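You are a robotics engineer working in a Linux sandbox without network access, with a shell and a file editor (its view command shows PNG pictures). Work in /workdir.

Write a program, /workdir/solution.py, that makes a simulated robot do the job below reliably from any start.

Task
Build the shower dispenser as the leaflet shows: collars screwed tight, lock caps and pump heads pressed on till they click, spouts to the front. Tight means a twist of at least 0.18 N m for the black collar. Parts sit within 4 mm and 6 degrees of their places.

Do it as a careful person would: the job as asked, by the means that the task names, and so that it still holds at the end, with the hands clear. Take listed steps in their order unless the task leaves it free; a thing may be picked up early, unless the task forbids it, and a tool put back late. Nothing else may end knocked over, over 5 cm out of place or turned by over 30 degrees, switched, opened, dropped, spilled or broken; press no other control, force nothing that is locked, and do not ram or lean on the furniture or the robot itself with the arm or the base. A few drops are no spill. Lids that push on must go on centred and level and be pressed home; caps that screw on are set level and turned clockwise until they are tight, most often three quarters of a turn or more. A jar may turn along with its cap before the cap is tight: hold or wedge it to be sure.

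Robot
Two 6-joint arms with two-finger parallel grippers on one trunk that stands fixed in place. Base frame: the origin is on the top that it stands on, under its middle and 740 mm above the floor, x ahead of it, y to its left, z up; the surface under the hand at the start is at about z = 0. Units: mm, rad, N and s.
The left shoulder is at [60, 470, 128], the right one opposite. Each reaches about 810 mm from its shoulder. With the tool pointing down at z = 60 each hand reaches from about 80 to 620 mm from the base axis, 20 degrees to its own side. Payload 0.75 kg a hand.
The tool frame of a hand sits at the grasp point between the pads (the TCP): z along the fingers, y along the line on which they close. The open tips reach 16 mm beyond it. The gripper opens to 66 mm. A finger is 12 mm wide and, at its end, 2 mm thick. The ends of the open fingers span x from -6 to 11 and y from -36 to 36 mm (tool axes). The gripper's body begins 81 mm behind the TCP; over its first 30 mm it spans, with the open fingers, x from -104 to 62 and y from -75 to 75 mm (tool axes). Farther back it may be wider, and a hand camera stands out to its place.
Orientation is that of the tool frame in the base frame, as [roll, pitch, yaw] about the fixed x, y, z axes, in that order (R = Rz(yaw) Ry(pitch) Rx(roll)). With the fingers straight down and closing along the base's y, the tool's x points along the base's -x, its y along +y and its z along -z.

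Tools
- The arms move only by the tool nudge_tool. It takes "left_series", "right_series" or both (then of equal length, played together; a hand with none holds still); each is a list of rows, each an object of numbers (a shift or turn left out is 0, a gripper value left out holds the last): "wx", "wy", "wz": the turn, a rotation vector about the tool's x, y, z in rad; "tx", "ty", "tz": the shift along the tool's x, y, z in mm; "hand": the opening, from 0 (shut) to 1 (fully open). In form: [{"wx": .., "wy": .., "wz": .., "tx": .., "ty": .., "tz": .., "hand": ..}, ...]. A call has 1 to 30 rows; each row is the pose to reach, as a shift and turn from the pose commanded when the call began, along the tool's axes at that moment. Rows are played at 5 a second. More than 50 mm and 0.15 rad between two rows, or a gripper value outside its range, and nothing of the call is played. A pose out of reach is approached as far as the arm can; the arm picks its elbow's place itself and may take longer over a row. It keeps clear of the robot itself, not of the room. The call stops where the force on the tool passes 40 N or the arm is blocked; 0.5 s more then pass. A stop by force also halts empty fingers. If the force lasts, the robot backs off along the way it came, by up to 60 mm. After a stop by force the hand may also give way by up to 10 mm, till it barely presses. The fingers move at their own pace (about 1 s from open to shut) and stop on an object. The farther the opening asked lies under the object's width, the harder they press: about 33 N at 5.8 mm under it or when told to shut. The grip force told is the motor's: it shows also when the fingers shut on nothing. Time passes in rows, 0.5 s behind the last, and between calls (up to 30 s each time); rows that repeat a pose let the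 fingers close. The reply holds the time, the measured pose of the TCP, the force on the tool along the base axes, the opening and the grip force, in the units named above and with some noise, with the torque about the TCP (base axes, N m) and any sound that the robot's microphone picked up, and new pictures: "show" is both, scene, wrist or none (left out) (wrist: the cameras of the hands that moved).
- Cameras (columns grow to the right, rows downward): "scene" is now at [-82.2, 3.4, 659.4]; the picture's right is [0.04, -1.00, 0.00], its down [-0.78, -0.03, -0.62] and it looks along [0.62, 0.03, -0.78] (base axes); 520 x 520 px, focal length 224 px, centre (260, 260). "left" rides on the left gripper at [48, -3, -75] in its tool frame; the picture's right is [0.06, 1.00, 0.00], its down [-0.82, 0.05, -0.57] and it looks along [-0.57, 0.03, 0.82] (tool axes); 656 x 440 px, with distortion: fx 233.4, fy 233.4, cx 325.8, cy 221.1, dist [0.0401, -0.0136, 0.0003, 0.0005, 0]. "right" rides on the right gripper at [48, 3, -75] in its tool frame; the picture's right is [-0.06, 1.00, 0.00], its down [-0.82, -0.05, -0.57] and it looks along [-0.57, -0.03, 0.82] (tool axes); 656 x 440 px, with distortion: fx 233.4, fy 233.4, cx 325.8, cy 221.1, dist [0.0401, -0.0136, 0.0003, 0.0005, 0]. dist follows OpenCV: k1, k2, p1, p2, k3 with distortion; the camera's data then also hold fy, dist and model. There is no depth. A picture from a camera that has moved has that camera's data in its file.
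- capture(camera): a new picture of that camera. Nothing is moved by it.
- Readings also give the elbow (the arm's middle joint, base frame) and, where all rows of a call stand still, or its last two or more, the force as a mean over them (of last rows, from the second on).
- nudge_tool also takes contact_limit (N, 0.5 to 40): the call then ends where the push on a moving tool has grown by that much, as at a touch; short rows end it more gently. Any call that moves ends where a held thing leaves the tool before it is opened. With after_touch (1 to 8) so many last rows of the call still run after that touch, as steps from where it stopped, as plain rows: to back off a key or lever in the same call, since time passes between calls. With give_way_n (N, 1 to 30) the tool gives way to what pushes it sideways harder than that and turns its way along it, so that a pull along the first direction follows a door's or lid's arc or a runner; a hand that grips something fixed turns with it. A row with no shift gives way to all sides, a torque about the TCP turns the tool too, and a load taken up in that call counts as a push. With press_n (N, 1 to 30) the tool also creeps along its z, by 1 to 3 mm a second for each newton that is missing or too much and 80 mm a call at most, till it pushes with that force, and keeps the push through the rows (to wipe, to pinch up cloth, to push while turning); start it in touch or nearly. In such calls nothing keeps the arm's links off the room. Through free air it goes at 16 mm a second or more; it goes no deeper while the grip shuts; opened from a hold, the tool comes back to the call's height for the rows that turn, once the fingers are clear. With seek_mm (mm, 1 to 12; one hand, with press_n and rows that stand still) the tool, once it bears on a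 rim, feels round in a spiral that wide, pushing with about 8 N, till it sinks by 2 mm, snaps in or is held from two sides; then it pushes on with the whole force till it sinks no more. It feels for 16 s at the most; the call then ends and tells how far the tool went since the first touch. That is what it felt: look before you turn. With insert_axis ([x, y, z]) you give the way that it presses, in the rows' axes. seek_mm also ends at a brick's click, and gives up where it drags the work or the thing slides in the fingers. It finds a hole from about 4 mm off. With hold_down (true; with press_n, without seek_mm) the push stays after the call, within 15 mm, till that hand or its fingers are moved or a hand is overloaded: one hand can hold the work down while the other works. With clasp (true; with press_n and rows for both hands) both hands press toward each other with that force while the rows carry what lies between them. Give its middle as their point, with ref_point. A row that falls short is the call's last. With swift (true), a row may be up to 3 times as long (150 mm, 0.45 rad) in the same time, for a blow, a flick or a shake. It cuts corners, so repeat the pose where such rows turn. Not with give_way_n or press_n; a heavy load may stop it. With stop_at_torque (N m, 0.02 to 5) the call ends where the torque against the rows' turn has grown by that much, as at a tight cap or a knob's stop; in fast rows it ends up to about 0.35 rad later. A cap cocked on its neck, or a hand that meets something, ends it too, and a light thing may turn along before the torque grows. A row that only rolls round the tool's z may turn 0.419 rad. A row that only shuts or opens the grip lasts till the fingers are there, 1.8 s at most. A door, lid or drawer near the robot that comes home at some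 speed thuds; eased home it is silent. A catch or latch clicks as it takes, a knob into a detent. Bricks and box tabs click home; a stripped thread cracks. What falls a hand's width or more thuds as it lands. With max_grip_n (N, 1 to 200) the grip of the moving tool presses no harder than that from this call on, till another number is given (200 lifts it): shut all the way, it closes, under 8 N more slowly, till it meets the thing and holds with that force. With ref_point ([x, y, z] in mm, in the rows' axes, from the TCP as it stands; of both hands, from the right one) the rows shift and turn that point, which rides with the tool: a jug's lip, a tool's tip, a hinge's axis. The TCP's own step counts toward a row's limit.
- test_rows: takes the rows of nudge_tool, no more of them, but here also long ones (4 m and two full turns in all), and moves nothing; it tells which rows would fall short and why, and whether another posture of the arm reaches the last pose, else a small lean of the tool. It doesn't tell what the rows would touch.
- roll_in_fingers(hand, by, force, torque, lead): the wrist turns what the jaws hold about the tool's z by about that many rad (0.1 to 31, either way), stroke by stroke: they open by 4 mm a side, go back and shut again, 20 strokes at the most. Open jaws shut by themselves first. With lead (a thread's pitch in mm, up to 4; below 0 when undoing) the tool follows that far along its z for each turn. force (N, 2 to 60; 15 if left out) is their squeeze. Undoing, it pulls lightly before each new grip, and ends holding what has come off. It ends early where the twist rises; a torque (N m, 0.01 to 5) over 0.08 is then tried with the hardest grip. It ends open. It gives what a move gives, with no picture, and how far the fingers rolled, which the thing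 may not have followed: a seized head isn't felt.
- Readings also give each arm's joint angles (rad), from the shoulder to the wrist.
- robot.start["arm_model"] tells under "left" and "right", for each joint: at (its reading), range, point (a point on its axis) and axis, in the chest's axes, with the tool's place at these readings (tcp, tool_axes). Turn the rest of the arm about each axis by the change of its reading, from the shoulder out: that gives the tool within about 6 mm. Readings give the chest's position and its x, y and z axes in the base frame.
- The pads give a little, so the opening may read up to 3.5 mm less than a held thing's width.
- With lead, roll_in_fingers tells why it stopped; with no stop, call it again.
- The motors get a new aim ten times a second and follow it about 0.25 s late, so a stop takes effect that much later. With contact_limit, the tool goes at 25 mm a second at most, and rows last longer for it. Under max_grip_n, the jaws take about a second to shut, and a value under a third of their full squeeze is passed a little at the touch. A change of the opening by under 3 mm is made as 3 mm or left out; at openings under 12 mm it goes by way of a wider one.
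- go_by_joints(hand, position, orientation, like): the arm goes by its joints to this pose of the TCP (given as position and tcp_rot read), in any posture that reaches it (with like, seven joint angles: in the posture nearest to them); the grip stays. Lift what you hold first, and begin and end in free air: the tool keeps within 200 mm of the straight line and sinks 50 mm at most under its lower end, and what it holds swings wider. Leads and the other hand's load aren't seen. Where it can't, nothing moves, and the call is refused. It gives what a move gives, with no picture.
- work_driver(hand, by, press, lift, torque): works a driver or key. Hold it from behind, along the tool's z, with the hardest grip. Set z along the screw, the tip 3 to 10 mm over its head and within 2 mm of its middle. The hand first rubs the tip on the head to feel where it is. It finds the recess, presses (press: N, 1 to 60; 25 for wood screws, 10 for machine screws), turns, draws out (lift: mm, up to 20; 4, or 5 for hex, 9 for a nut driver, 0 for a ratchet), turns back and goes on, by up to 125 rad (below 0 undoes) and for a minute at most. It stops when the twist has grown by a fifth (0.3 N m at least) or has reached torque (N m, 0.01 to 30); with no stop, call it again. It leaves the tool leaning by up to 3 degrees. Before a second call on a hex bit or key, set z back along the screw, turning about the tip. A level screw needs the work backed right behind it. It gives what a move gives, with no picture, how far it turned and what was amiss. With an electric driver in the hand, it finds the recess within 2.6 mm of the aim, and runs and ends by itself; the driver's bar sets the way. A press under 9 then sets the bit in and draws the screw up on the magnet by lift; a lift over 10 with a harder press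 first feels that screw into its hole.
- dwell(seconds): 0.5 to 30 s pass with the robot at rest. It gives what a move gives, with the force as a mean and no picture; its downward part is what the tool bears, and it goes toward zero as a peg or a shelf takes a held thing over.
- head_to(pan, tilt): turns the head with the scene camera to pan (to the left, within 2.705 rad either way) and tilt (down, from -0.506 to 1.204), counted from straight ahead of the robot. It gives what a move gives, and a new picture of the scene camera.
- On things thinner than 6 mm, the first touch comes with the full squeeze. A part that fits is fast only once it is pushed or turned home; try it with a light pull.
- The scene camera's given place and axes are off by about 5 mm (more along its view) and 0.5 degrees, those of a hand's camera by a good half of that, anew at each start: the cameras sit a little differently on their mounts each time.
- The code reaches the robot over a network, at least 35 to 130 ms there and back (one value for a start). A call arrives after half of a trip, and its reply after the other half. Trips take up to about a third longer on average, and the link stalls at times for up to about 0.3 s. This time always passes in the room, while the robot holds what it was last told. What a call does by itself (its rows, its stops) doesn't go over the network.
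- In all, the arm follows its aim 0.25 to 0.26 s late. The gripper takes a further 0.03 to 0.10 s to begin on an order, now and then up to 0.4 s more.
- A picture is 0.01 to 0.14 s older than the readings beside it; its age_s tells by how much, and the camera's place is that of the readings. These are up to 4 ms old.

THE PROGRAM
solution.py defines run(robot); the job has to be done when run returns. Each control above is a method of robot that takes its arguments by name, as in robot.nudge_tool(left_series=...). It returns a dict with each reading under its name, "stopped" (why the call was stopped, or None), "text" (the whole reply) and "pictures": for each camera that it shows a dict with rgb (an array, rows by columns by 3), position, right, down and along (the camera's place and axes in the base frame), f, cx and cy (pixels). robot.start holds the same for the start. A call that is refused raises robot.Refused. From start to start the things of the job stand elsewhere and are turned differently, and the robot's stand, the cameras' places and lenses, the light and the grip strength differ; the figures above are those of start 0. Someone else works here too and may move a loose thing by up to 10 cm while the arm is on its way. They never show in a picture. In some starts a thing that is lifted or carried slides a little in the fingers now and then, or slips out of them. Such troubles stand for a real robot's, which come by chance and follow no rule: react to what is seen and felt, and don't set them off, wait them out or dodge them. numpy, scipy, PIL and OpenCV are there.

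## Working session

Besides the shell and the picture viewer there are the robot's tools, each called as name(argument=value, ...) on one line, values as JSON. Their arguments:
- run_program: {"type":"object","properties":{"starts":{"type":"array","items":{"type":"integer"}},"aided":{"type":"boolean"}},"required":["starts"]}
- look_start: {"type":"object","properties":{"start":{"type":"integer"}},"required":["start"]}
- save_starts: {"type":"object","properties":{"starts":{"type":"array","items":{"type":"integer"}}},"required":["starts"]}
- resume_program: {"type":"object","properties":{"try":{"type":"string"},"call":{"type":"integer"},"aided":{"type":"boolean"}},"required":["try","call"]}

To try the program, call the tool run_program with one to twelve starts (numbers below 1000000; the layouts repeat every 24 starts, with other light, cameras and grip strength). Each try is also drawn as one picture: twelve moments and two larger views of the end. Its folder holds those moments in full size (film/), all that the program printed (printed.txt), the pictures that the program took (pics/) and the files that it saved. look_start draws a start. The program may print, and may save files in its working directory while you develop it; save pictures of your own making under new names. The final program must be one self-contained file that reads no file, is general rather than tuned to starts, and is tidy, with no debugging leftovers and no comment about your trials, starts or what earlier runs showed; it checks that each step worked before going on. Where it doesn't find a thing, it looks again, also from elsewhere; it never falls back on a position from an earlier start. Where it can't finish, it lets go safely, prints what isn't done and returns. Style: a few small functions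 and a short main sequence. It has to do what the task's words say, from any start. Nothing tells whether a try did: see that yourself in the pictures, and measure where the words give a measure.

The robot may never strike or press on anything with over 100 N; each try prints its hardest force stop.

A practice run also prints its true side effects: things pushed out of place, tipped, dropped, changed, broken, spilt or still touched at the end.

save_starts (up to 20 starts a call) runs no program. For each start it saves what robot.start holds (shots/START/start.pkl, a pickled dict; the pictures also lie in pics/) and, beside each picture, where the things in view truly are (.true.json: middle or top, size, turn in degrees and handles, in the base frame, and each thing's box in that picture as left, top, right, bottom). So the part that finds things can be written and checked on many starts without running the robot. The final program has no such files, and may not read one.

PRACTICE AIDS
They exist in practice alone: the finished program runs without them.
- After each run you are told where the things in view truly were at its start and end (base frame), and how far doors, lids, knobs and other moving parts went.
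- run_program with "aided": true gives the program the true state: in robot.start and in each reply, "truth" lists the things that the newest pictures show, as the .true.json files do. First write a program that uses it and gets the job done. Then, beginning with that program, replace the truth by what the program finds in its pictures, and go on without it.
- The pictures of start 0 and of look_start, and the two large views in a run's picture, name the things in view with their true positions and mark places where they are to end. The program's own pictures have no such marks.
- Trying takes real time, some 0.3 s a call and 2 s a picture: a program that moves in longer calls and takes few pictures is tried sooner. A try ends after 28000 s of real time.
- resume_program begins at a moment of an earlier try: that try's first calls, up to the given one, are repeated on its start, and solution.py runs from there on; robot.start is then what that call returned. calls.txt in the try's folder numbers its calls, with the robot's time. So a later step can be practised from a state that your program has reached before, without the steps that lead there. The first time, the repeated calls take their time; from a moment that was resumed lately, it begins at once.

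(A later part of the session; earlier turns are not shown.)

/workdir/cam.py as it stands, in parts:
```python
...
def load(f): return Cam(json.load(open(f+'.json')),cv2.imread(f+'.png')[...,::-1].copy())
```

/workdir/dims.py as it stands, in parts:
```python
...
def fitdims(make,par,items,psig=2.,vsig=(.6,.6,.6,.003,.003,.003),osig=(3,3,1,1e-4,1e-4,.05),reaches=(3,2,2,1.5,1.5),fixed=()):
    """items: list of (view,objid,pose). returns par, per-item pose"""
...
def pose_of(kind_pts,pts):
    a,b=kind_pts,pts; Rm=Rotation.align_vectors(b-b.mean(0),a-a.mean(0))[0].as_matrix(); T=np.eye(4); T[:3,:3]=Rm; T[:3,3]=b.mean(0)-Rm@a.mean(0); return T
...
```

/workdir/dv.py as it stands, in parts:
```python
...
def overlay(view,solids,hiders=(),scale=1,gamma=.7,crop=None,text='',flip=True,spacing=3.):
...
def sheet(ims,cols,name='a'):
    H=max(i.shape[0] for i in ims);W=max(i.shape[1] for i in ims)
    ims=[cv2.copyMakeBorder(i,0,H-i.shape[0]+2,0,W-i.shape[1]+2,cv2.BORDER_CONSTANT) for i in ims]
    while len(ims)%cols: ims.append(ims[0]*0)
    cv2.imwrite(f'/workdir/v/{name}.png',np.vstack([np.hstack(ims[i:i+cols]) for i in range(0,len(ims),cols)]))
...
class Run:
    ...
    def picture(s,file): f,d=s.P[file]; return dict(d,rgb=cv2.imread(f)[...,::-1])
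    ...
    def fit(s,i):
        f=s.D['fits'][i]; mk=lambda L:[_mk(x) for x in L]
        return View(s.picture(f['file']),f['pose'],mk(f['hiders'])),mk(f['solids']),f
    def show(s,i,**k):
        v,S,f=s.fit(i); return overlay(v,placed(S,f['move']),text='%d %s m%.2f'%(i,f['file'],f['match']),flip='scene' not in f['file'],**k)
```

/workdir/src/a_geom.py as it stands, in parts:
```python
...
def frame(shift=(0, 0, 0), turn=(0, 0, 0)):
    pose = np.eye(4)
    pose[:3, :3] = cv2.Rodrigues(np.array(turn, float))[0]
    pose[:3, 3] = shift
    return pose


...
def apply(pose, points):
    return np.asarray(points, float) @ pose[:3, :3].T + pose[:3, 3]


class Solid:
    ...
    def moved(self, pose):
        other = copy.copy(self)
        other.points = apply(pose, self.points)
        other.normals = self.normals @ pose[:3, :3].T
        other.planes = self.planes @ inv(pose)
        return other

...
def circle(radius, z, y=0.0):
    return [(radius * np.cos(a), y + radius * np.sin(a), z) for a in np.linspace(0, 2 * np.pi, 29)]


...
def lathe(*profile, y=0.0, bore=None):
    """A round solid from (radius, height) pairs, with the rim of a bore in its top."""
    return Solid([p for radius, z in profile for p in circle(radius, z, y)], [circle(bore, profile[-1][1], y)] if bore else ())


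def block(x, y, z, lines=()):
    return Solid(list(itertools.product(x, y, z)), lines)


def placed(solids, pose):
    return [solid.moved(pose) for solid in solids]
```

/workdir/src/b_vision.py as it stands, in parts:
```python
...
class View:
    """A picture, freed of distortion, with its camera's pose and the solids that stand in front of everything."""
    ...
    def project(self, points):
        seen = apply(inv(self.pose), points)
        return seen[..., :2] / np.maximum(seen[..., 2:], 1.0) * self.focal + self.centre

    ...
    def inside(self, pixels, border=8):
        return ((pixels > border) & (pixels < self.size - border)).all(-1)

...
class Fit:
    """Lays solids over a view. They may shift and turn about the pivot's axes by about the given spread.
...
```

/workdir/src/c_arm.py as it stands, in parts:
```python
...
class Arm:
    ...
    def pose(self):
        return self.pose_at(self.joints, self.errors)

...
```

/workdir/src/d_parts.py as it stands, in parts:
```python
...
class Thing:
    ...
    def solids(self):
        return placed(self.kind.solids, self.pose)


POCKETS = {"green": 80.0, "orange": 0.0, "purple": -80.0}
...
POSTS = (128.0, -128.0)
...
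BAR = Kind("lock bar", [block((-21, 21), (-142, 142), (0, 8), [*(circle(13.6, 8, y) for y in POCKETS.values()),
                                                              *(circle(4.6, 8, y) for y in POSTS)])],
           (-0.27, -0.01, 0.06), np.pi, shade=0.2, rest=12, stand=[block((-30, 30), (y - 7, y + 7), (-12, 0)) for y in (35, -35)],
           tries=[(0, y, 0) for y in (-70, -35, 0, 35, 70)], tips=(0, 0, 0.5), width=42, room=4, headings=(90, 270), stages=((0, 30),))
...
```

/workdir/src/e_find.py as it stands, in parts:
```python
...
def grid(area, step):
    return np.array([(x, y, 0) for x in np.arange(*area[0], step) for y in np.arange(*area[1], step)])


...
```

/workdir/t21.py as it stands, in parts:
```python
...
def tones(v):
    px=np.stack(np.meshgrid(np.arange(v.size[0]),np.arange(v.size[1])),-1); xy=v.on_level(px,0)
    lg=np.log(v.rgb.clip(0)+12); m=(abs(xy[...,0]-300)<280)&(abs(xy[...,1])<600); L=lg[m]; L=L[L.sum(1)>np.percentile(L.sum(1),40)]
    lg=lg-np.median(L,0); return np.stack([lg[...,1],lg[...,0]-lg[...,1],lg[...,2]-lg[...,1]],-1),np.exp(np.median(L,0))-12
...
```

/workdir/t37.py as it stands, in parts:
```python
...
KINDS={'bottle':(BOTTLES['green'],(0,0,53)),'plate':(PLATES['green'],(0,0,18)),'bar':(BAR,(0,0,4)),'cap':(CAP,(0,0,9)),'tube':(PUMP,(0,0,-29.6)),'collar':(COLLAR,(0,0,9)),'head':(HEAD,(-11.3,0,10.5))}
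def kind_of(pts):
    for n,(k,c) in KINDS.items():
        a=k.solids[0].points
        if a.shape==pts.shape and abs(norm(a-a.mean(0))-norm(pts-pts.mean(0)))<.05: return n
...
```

```bash
cd /workdir; ./lg 014_start1 "LOCATE|in_hand|inspect|LINE" 286 340 24 150; echo; ./lg 014_start8 "LOCATE|TAKE" 495 540 10 150; ./lg 014_start8 "LOWER|INSPECT" 425 500 10 150; echo; ./lg 014_start5 "TAKE|LOCATE|TEXT" 255 300 10 170
```

```text
[286 514]    fit 106 register<inspect 286_left [ 0.2  -2.91 -1.59 -1.11 -0.08 -0.05] m 0.73 n 897
[286 514]    fit 107 inspect<g 286_left [ 0.18  0.36  0.86 -0.06  0.12 -0.26] m 0.58 n 91
[288 520] LOCATE orange name plate (313.0 407.0 5.0 | 0.0 0.0 0.1) [(108, 0.62), (109, 0.32), (110, 0.41), (111, 0.48)]
[290 526] LOCATE orange name plate (296.6 402.8 4.2 | -0.0 -0.2 0.3) [(119, 0.65), (120, 0.35), (121, 0.4), (122, 0.61)]
[292 530] LOCATE orange name plate (313.3 406.8 4.7 | 0.0 0.0 0.4) [(129, 0.66), (130, 0.42), (131, 0.3), (132, 0.55)]
[294 537] LOCATE orange name plate (296.4 403.9 4.3 | 0.0 -0.1 0.3) [(141, 0.62), (142, 0.34), (143, 0.52), (144, 0.61)]
[296 542] LOCATE orange name plate (312.7 407.0 4.7 | 0.0 0.0 -1.9) [(151, 0.63), (152, 0.62), (153, 0.23), (154, 0.6)]
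[298 548] LOCATE orange name plate (306.3 409.2 4.7 | 0.0 -0.0 0.3) [(163, 0.75), (164, 0.16), (165, 0.37), (166, 0.63)]
[308 570]    fit 173 in_hand<line_up 308_left [-1.23  0.12 -0.08  0.01  0.35  0.01] m 0.07 n 153
[308 570]    fit 174 in_hand<line_up 308_left [-4.17 -0.16 -8.31  0.03  5.36 -0.12] m 0.33 n 165
[313 576]    fit 176 in_hand<line_up 313_left [ 1.82 -0.    1.82  0.03 -0.42 -0.05] m 0.63 n 145
[317 580] LINE_UP miss (-0.4 -0.3 -0.7 | -0.1 -0.0 0.0)
[320 584]    fit 178 in_hand<line_up 320_left [-2.09  0.08 -0.15 -0.05  3.47  0.06] m 0.51 n 150
[325 590]    fit 180 in_hand<line_up 325_left [ 1.31  0.14  0.72 -0.03 -0.66  0.05] m 0.46 n 147
[325 590]    fit 181 in_hand<line_up 325_left [-4.41  0.06  3.78 -0.05  5.01  0.17] m 0.42 n 175
[329 595] LINE_UP miss (-2.2 -0.6 -0.8 | -0.1 0.3 -0.2)
[338 608]    fit 183 register<inspect 338_left [ 0.63 -3.68 -2.16 -1.37 -0.1  -0.1 ] m 0.59 n 1120
[338 608]    fit 184 inspect<g 338_left [-0.42  0.8   0.47 -0.11  0.03 -0.13] m 0.75 n 91
[340 615] LOCATE purple name plate (313.4 344.7 4.9 | -0.0 0.1 0.5) [(185, 0.39), (186, 0.39), (187, 0.29), (188, 0.63)]

[501 917] LOCATE pump (445.5 -297.2 100.1 | 0.0 0.0 0.0) [(213, 0.41), (214, 0.19), (215, 0.89), (216, 0.87)]
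[505 925] TAKE TROUBLE the fingers did not close on the pump
[511 934] LOCATE pump (444.8 -296.5 100.3 | -0.0 -0.0 -0.0) [(222, 0.23), (223, 0.39), (224, 0.15), (225, 0.74)]
[521 950] TAKE TROUBLE the fingers did not close on the pump
[527 959] LOCATE pump (445.4 -296.5 100.4 | -0.0 -0.0 -0.0) [(231, 0.36), (232, 0.15), (233, 0.24), (234, 0.86)]
[533 970] TAKE TROUBLE the fingers did not close on the pump
[432 802] LOWER 86.6 floor 38 off (-0.4 -0.4 86.6 | 0.4 -0.1 0.1) F [0.6, 0.5, 2.0]
[448 824] LOWER 37.4 floor 38 off (-0.6 -0.8 37.4 | -0.1 -0.1 0.2) F [5.0, 13.8, 1.5]
[456 835] LOWER 1.0 floor -2 off (0.3 1.1 1.0 | 0.6 -0.3 0.1) F [4.1, 8.2, 12.1]
[461 842] INSPECT pump (-0.8 80.0 113.3 | -0.2 -0.2 30.0)
[486 892] LOWER 35.4 floor 38 off (-0.3 -0.2 35.4 | -0.1 0.1 0.2) F [6.2, 11.8, 3.6]
[494 903] LOWER 0.7 floor -2 off (-0.6 0.0 0.7 | 0.5 -0.0 0.1) F [3.4, 7.2, 4.6]
[499 910] INSPECT pump (-1.3 0.6 112.3 | -0.3 -0.3 29.7)

[258 509] TAKE purple name plate None
[260 517] LOCATE purple name plate (228.9 255.7 4.6 | -0.0 -0.1 -0.6) [(139, 1.0), (140, 1.0), (141, 0.21), (142, 1.0)]
[267 529] TAKE purple name plate left tilt 26 cost 6.0 w 50.7
[268 534] TEXT ["left hand out of reach, approached as far as the arm can: row 21 (row 21: the arm would meet the robot's body; short by 6.0 mm and 0.0 rad)"]
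[288 565] TAKE purple name plate None
[290 568] LOCATE purple name plate (229.4 258.2 4.7 | -0.0 -0.1 -0.8) [(146, 1.0), (147, 0.34), (148, 0.2), (149, 0.99)]
[297 579] TAKE purple name plate left tilt 26 cost 6.0 w 50.7
[298 584] TEXT ["left hand out of reach, approached as far as the arm can: row 20 (row 20: the arm would meet the robot's body; short by 5.0 mm and 0.0 rad)"]
```

```bash
cd /workdir; cat > t39b.py <<'EOF'
from dv import *
R=Run('014_start1'); ims=[]
def last(R,fl,who): return [i for i,f in enumerate(R.D['fits']) if f['file']==fl and f['who'].startswith(who)]
for i in (108,119,163): ims.append(R.show(i,scale=1.5,crop=(260,220)))
ims.append(R.show(174,scale=1.5,crop=(260,220)))
ims.append(R.show(176,scale=1.5,crop=(260,220)))
ims.append(R.show(184,scale=1.5,crop=(260,220)))
R8=Run('014_start8')
for i in (215,225): ims.append(R8.show(i,scale=1.5,crop=(260,220)))
sheet(ims,4)
print(set(t['name'] for c in R.D['calls'] for t in c[2].get('truth',[])))
for n in (499,501,505,511,521): 
    r=R8.D['calls'][n-1][2]; print(n,r['right_width'],r['right_position'],[(t['centre'],t['tilt']) for t in r['truth'] if 'tube' in t['name']])
R5=Run('014_start5'); c=R5.D['calls'][267]; print(c[2]['left_position'],c[2]['left_tcp_rot'])
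EOF
python3 t39b.py
```

```text
{'lock bar', 'orange dispenser bottle', 'purple dispenser bottle', 'green dispenser bottle', 'pump head', 'orange name plate', 'green name plate', 'black collar', 'dip tube pump', 'purple name plate'}
499 66.0 [332.4, 48.4, 178.4] [([334.0, 129.0, 83.0], 0), ([333.0, 49.0, 83.0], 0), ([434.0, -306.0, 71.0], 0)]
501 66.0 [435.3, -306.5, 163.9] [([334.0, 129.0, 83.0], 0), ([333.0, 49.0, 83.0], 0), ([434.0, -306.0, 71.0], 0)]
505 22.1 [435.8, -303.3, 117.9] [([334.0, 129.0, 83.0], 0), ([333.0, 49.0, 83.0], 0), ([433.0, -305.0, 71.0], 0)]
511 66.0 [436.9, -305.6, 164.0] [([334.0, 129.0, 83.0], 0), ([333.0, 49.0, 83.0], 0), ([434.0, -305.0, 71.0], 0)]
521 21.9 [435.6, -304.1, 118.4] [([334.0, 129.0, 83.0], 0), ([333.0, 49.0, 83.0], 0), ([434.0, -305.0, 71.0], 0)]
[104.5, -66.1, 76.7] [3.123, 0.508, 3.141]
```

View /workdir/v/a.png

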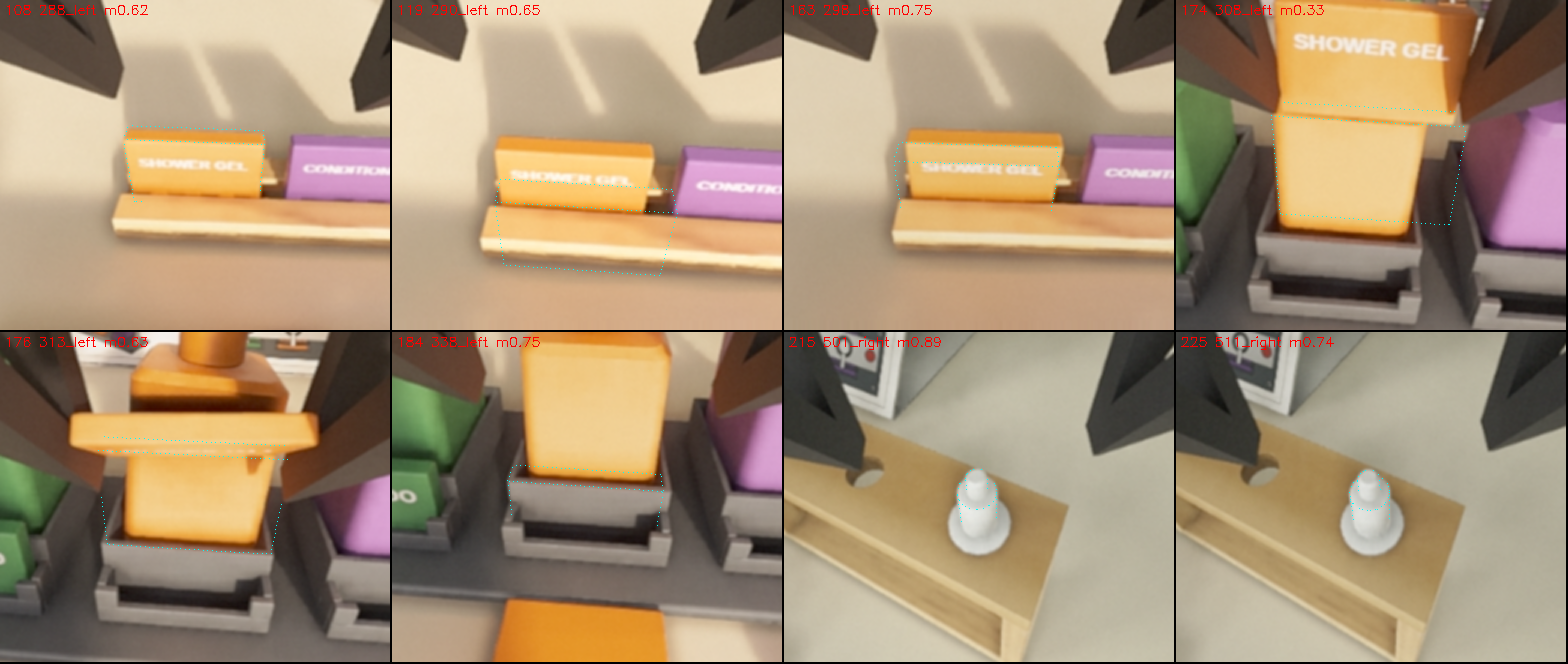

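```bash
cd /workdir; cat > t40.py <<'EOF'
from t37 import *
# z freedom in the locate views: which z does the size of each thing give?
for s in (1,3,5,8,11):
    R=Run('014_start%d'%s); F=R.D['fits']; out=[]; seen=set()
    for i,f in enumerate(F):
        if f['who'].startswith('fit_standing') and f['match']>.6:
            pts=f['solids'][0][0].astype(float); n=kind_of(pts)
            if not n: continue
            v,S,_=R.fit(i); P=pose_of(KINDS[n][0].solids[0].points,apply(f['move'],pts)); d=apply(inv(v.pose),P[:3,3])
            if abs(d[0]/d[2])>.15 or d[2]>230 or (f['file'],n) in seen: continue
            seen.add((f['file'],n))
            k=KINDS[n][0]; ray=P[:3,3]-v.pose[:3,3]
            g=Fit(v,placed(k.solids,P),P,(3,3,5,.003,.003,.03*bool(k.period)+1e-4),search=False); g=Fit(v,placed(k.solids,g.move@P),g.move@P,(3,3,5,.003,.003,.03*bool(k.period)+1e-4),search=False) if 0 else g
            nxt=[h for h in F[i:] if h['who'].startswith('in_hand')]
            ih=nxt[0]['step'][[0,2]] if nxt and int(nxt[0]['file'].split('_')[0])-int(f['file'].split('_')[0])<14 else np.array([np.nan]*2)
            out.append('%s%s z%.1f(%.1f) hand %.1f,%.1f'%(n[:2],f['file'].split('_')[1][0].upper(),(g.move@P)[2,3]-k.rest,np.sqrt(g.covariance[2,2]),*ih))
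    print(s,'; '.join(o for o in out if 'nan' not in o))
EOF
python3 t40.py
```

```text
1 boL z0.3(0.3) hand 0.2,0.5; boL z0.3(0.4) hand 0.2,0.5; boL z-0.6(0.5) hand -0.1,1.2; boL z-0.9(0.5) hand 0.7,1.4; plL z-0.2(0.6) hand 0.4,0.6; plL z1.4(0.5) hand -1.2,-0.1; plL z1.5(0.7) hand -1.2,-0.1; plL z0.9(0.5) hand -1.1,-1.6; baL z0.9(0.2) hand -0.5,0.5; caL z-0.5(1.4) hand -0.2,1.5; caR z0.3(1.5) hand -0.2,1.3; tuR z1.1(0.4) hand 0.3,0.3; tuR z0.6(0.7) hand 1.1,0.5; tuR z0.3(1.6) hand 0.6,0.6; coL z-0.2(0.4) hand 1.3,-0.5; heL z-0.3(1.2) hand 1.3,-0.5; coR z1.4(0.4) hand 0.6,-0.2; heL z0.4(0.9) hand -0.5,1.2; heR z0.7(1.3) hand -2.2,-1.1
3 boL z1.3(0.4) hand -0.1,0.6; boL z-1.1(0.4) hand 0.8,0.7; boL z0.5(0.5) hand -0.3,0.7; plL z-0.2(0.5) hand 0.2,0.6; plL z0.7(0.5) hand 0.7,1.2; plL z0.1(0.5) hand -0.0,1.0; baL z2.6(0.2) hand 0.1,-4.3; caL z-0.2(1.1) hand -0.3,1.0; caR z0.3(1.3) hand 0.4,1.6; tuR z2.5(0.4) hand 1.4,0.4; tuR z1.7(0.6) hand 0.6,0.5; tuR z1.5(1.5) hand 1.2,0.5; coR z0.9(0.3) hand 0.4,-0.5
5 boL z1.6(0.3) hand -0.4,0.6; boL z2.1(0.4) hand 0.1,0.8; boL z2.2(0.4) hand 0.1,0.8; boR z-0.2(0.5) hand 1.0,0.5; plL z0.2(0.5) hand 0.6,1.1; plL z0.1(0.5) hand 0.6,1.1; plL z1.1(0.5) hand -0.2,1.5; plL z0.6(0.5) hand 0.6,0.9; plL z0.9(0.5) hand 0.8,0.7; plL z0.6(0.5) hand 1.1,0.9; caR z0.8(1.1) hand -0.0,1.1; caR z-0.2(1.3) hand 0.1,1.4; tuR z-0.2(0.9) hand 1.4,-0.4; tuR z-0.2(1.0) hand 1.5,-1.3; coR z-0.2(4.7) hand 1.5,-1.3; tuR z-0.5(1.0) hand 1.8,-1.6; coR z-0.1(1.5) hand 1.8,-1.6; coR z0.4(0.4) hand 2.4,-0.5; coR z0.5(0.5) hand 1.0,-1.7; coR z0.4(0.5) hand 1.5,-1.0; coR z0.8(0.5) hand 1.3,-1.3; coR z0.6(0.5) hand 0.7,-1.6
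8 boL z-2.1(0.4) hand 0.3,0.4; boL z-2.4(0.4) hand 0.7,0.6; boL z-2.4(0.5) hand -0.2,0.6; boL z-2.3(0.5) hand -0.2,0.6; plL z-0.4(0.5) hand 0.0,0.8; plL z0.3(0.5) hand 0.2,0.6; plL z0.2(0.5) hand -0.1,0.4; baL z2.4(0.2) hand 1.1,-0.6; baL z2.4(0.2) hand 0.7,-0.8; caL z-0.4(1.4) hand -0.3,0.8; caR z1.3(1.2) hand -0.9,1.3; tuR z1.7(0.5) hand 0.9,0.1; tuR z0.9(0.7) hand 0.3,0.4
11 boL z-2.0(0.4) hand 0.2,0.3; boL z-3.7(0.4) hand 0.2,0.8; boL z-3.7(0.4) hand 0.2,0.8; boL z-3.2(0.5) hand 0.2,0.8; boL z-3.8(0.5) hand 0.2,0.3; plL z-0.1(0.5) hand -0.6,0.6; plL z0.7(0.4) hand -0.2,1.3; plL z0.3(0.5) hand 0.2,1.7; baL z2.3(0.2) hand 0.8,-3.6; caL z-2.0(1.4) hand 1.8,0.4; caR z1.1(1.2) hand -0.4,1.0; tuR z0.7(0.4) hand 1.2,-1.2; tuR z-0.7(0.6) hand 0.9,0.3; tuR z-0.7(0.7) hand 1.1,-0.3; coR z0.0(0.3) hand 1.4,-0.3; coR z-0.0(0.3) hand 1.9,0.0; coR z0.3(0.3) hand 1.5,-0.6; coR z0.3(0.3) hand 0.7,-0.5; heR z-0.6(1.2) hand 0.7,-0.5; coR z0.6(0.4) hand 0.8,-0.9; heR z-0.1(0.7) hand -0.9,1.9; heR z1.5(0.6) hand -0.9,1.9; heR z0.8(1.0) hand 1.0,0.3; heL z-1.2(0.9) hand -1.3,0.2; heR z0.5(1.2) hand -0.4,2.8; heR z-2.3(0.8) hand -0.4,2.8
```

```bash
cd /workdir; cat > t41.py <<'EOF'
from t37 import *
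from dims import *
print({t['name']:(t['size'],t['centre'][2]) for t in Run('014_start1').D['start']['truth']})
def make(p): return [block((-p.w,p.w),(-p.L,p.L),(0,p.h),[*(circle(p.r,p.h,y) for y in POCKETS.values()),*(circle(p.q,p.h,y) for y in POSTS)])]
items=[];hand=[]
for s in (1,3,5,8,11):
    R=Run('014_start%d'%s)
    for i,f in enumerate(R.D['fits']):
        if f['match']>.5 and kind_of(f['solids'][0][0].astype(float))=='bar' and f['who'].startswith(('fit_st','in_hand')):
            v,S,_=R.fit(i); P=pose_of(BAR.solids[0].points,apply(f['move'],S[0].points))
            if norm(P[:3,3]-v.pose[:3,3])<180 and not any(norm(v.pose-w.pose)<1e-6 for w,_,_ in items): items.append((v,len(items),P)); hand.append((f['who'][:2],s,f['step'].round(1),f['match']))
print(len(items))
S,P,o,w=fitdims(make,dict(w=21,L=142,h=8,r=13.6,q=4.6),items,osig=(3,3,3,.01,.02,.02),vsig=(.1,.1,.1,.001,.001,.001))
k=[i for i,h in enumerate(hand) if h[0]=='in']
for i in k[:8]: print(hand[i][1:],o[i][:3])
sheet([overlay(items[i][0],placed(S,P[i]),scale=1.1) for i in (k[1],k[-1])],2)
EOF
python3 t41.py
```

```text
{'green dispenser bottle': ([50.0, 50.0, 106.0], 53.0), 'green name plate': ([52.0, 7.0, 36.0], 22.0), 'dip tube pump': ([24.0, 24.0, 125.0], 71.0), 'orange dispenser bottle': ([50.0, 50.0, 106.0], 53.0), 'orange name plate': ([52.0, 7.0, 36.0], 22.0), 'purple dispenser bottle': ([50.0, 50.0, 106.0], 53.0), 'purple name plate': ([52.0, 7.0, 36.0], 22.0), 'lock bar': ([284.0, 42.0, 8.0], 16.0), 'black collar': ([33.0, 31.0, 18.0], 9.0), 'pump head': ([21.0, 43.0, 21.0], 11.0)}
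29
w=20.95(0.02) L=142.52(0.10) h=7.77(0.20) r=13.53(0.01) q=4.34(0.07) match 0.92
(1, array([-0.5, -0.1,  0.5,  0. ,  0. ,  0. ]), 0.9166666666666666) [0.   0.17 0.47]
(3, array([ 0.1, -0.2, -4.3, -0. ,  0. ,  0. ]), 0.8938223938223938) [0.04 0.02 0.22]
(3, array([ 0.3,  0.1, -0.4, -0. , -0. , -0. ]), 0.8841698841698842) [-0.04  0.22  0.59]
(3, array([ 0.1,  0. , -0.1, -0. , -0. , -0. ]), 0.8998073217726397) [-0.06  0.28  0.67]
(5, array([-0.8, -0. ,  0. , -0. , -0.1,  0. ]), 0.9395711500974658) [-0.    0.17  0.42]
(5, array([-0.,  0.,  0.,  0., -0., -0.]), 0.9105058365758755) [0.02 0.2  0.48]
(8, array([ 1.1, -0. , -0.6,  0. , -0. , -0. ]), 0.9366602687140115) [0.03 0.16 0.47]
(8, array([ 0.2, -0. , -0.1,  0. ,  0. , -0. ]), 0.9500959692898272) [0.02 0.2  0.48]
```

View /workdir/v/a.png

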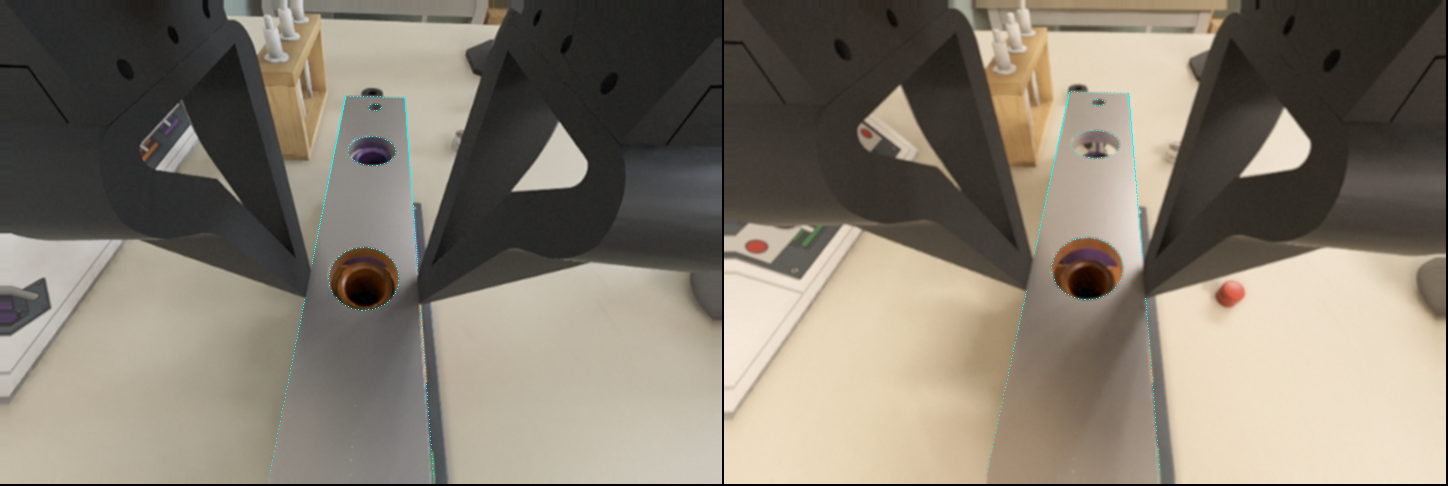

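```bash
cd /workdir; cat > t42.py <<'EOF'
from dv import *
for run in ('014_start1','014_start8'):
    R=Run(run); seen={}
    for i,f in enumerate(R.D['fits']):
        if f['file'] not in seen and 'left' in f['file']: seen[f['file']]=i
    out=[]
    for fl,i in list(seen.items())[::4]:
        v=View(R.picture(fl),R.D['fits'][i]['pose']); t=v.project(grid(((50,520),(-560,560)),16)); t=np.rint(t[v.inside(t)]).astype(int); t=v.tones[t[:,1],t[:,0]]
        if len(t): out.append('%s:%.2f %.2f %.2f'%(fl[:-5],*np.median(t[t[:,0]>=np.percentile(t[:,0],40)],0)))
    print(run,' | '.join(out[:22]))
EOF
python3 t42.py; export OMP_NUM_THREADS=1 OPENBLAS_NUM_THREADS=1; cat t23.py | head -30
```

```text
014_start1 020:5.06 0.12 -0.21 | 029:5.15 0.13 -0.22 | 045:4.83 0.12 -0.19 | 082:5.03 0.14 -0.23 | 113:5.09 0.14 -0.22 | 137:4.91 0.13 -0.23 | 160:5.02 0.13 -0.24 | 186:5.18 0.10 -0.22 | 214:5.35 0.10 -0.22 | 258:5.26 0.13 -0.21 | 288:5.28 0.13 -0.21 | 296:5.28 0.12 -0.21 | 320:4.97 0.17 -0.22 | 350:4.86 0.19 -0.23 | 373:4.88 0.19 -0.24 | 413:5.17 0.11 -0.20 | 609:5.09 0.10 -0.20 | 640:5.01 0.13 -0.20 | 666:4.82 0.12 -0.20 | 808:5.06 0.12 -0.20 | 1064:5.15 0.12 -0.21
014_start8 020:5.17 0.03 -0.17 | 029:5.15 0.04 -0.17 | 059:5.17 0.04 -0.17 | 084:5.22 0.03 -0.16 | 092:5.23 0.02 -0.17 | 122:5.16 0.03 -0.17 | 140:4.60 0.02 -0.17 | 165:4.82 0.03 -0.17 | 185:5.23 0.03 -0.17 | 207:4.51 0.05 -0.14 | 237:4.81 0.05 -0.18 | 265:5.29 0.02 -0.15 | 291:5.20 0.02 -0.15 | 327:5.19 0.03 -0.15 | 358:4.90 0.02 -0.12
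from dv import *
import dv
from multiprocessing import Pool
def one(a):
    n,sp=a; dv.SPOKE=sp
    if isinstance(n,str): r=Run(n); f=[k for k in r.P if 'scene' in k][1]; v=View(r.picture(f)); s=int(n.split('start')[1])%24
    else: v=View(pic(f'shots/{n}/pics/000_scene')); s=n
    th=json.load(open(f'shots/{s}/pics/000_scene.true.json'))['things']; known=list(ROBOT); out=[]
    for kind in [BASE,*LAID_OUT]:
        sc,p=spot(v,kind,known)
        if p is None: out.append(kind.name.split()[-1]+'-'); continue
        if kind is BASE:
            f=Fit(v,placed(kind.solids,p),p,(3,3,8,.003,.003,.01)); p=f.move@p; v.pose=raised(v.pose,-p[2,3]); p=raised(p,-p[2,3]); P=max([t['centre'] for t in th if 'tube' in t['name']],key=lambda p:p[1]); off=p[:2,3]-(P[0]-99.5,P[1]+244)
            if norm(off)>20 or sc<.5: out.append('BASE%d/%d'%(100*sc,norm(off)))
        known+=placed(kind.solids,p); w=kind.name.split()
        T=[t['centre'] for t in th if all(x in t['name'] for x in w)] if kind is not RACK else [t['centre'] for t in th if 'tube' in t['name']]
        e=min(norm(np.array(T)[:,:2]+off-apply(p,(-11*(kind is HEAD),0,0))[:2],axis=1)) if T else 0
        if e>18: out.append(w[-1]+'%d'%e)
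    return '%s:%s'%(n,','.join(out)) if out else ''
if __name__=='__main__':
    cv2.setNumThreads(1)
    for sp in sys.argv[1].split(','):
        r=Pool(2).map(one,[(a if '_' in a else int(a),float(sp)) for a in sys.argv[2:]]); print(sp,' '.join(r))
```

```bash
cd /workdir; cat > t38.py <<'EOF'
from dv import *
from dims import *
def make(p): return [lathe((p.r1,p.z1),(p.r1,p.z2),(p.r3,p.z3),(1,21)),lathe((p.r0,0),(p.r0,p.z1+1)),lathe((p.rs,10),(p.rs,p.L)).moved(frame((0,0,p.zs),(0,-np.pi/2,0)))]
par=dict(r0=9,r1=10.4,z1=9.8,z2=19.6,r3=7.5,z3=20.7,rs=3.3,L=32.5,zs=14.8)
items,P=pickle.load(open('/tmp/headitems.pkl','rb')); S=make(type('o',(),par)); it=[]
for v,_,T in items:
    f=Fit(v,placed(S,T),T,(1,1,1,.02,.02,.02)); print('%.2f'%f.match,end=' ')
    if f.match>.5: it.append((v,len(it),f.move@T))
print(len(it))
S,P,o,w=fitdims(make,par,it,psig=1.,osig=(.7,.7,.7,.02,.02,.015),vsig=(.1,.1,.1,.001,.001,.001),reaches=(2,2,1.5,1.5),fixed=('L','r3','z3'))
sheet([overlay(v,placed(S,T),scale=2.5,crop=(110,130),spacing=3) for (v,_,_),T in list(zip(it,P))[::2][:5]],5)
EOF
python3 t38.py
```

```text
0.57 0.56 0.48 0.43 0.54 0.57 0.79 0.63 0.53 0.58 0.46 0.59 0.51 0.69 0.70 0.56 0.67 14
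r0=9.51(0.09) r1=10.28(0.03) z1=9.82(0.16) z2=19.85(0.14) r3=7.50(0.00) z3=20.70(0.00) rs=3.32(0.02) L=32.50(0.00) zs=15.03(0.19) match 0.64
```

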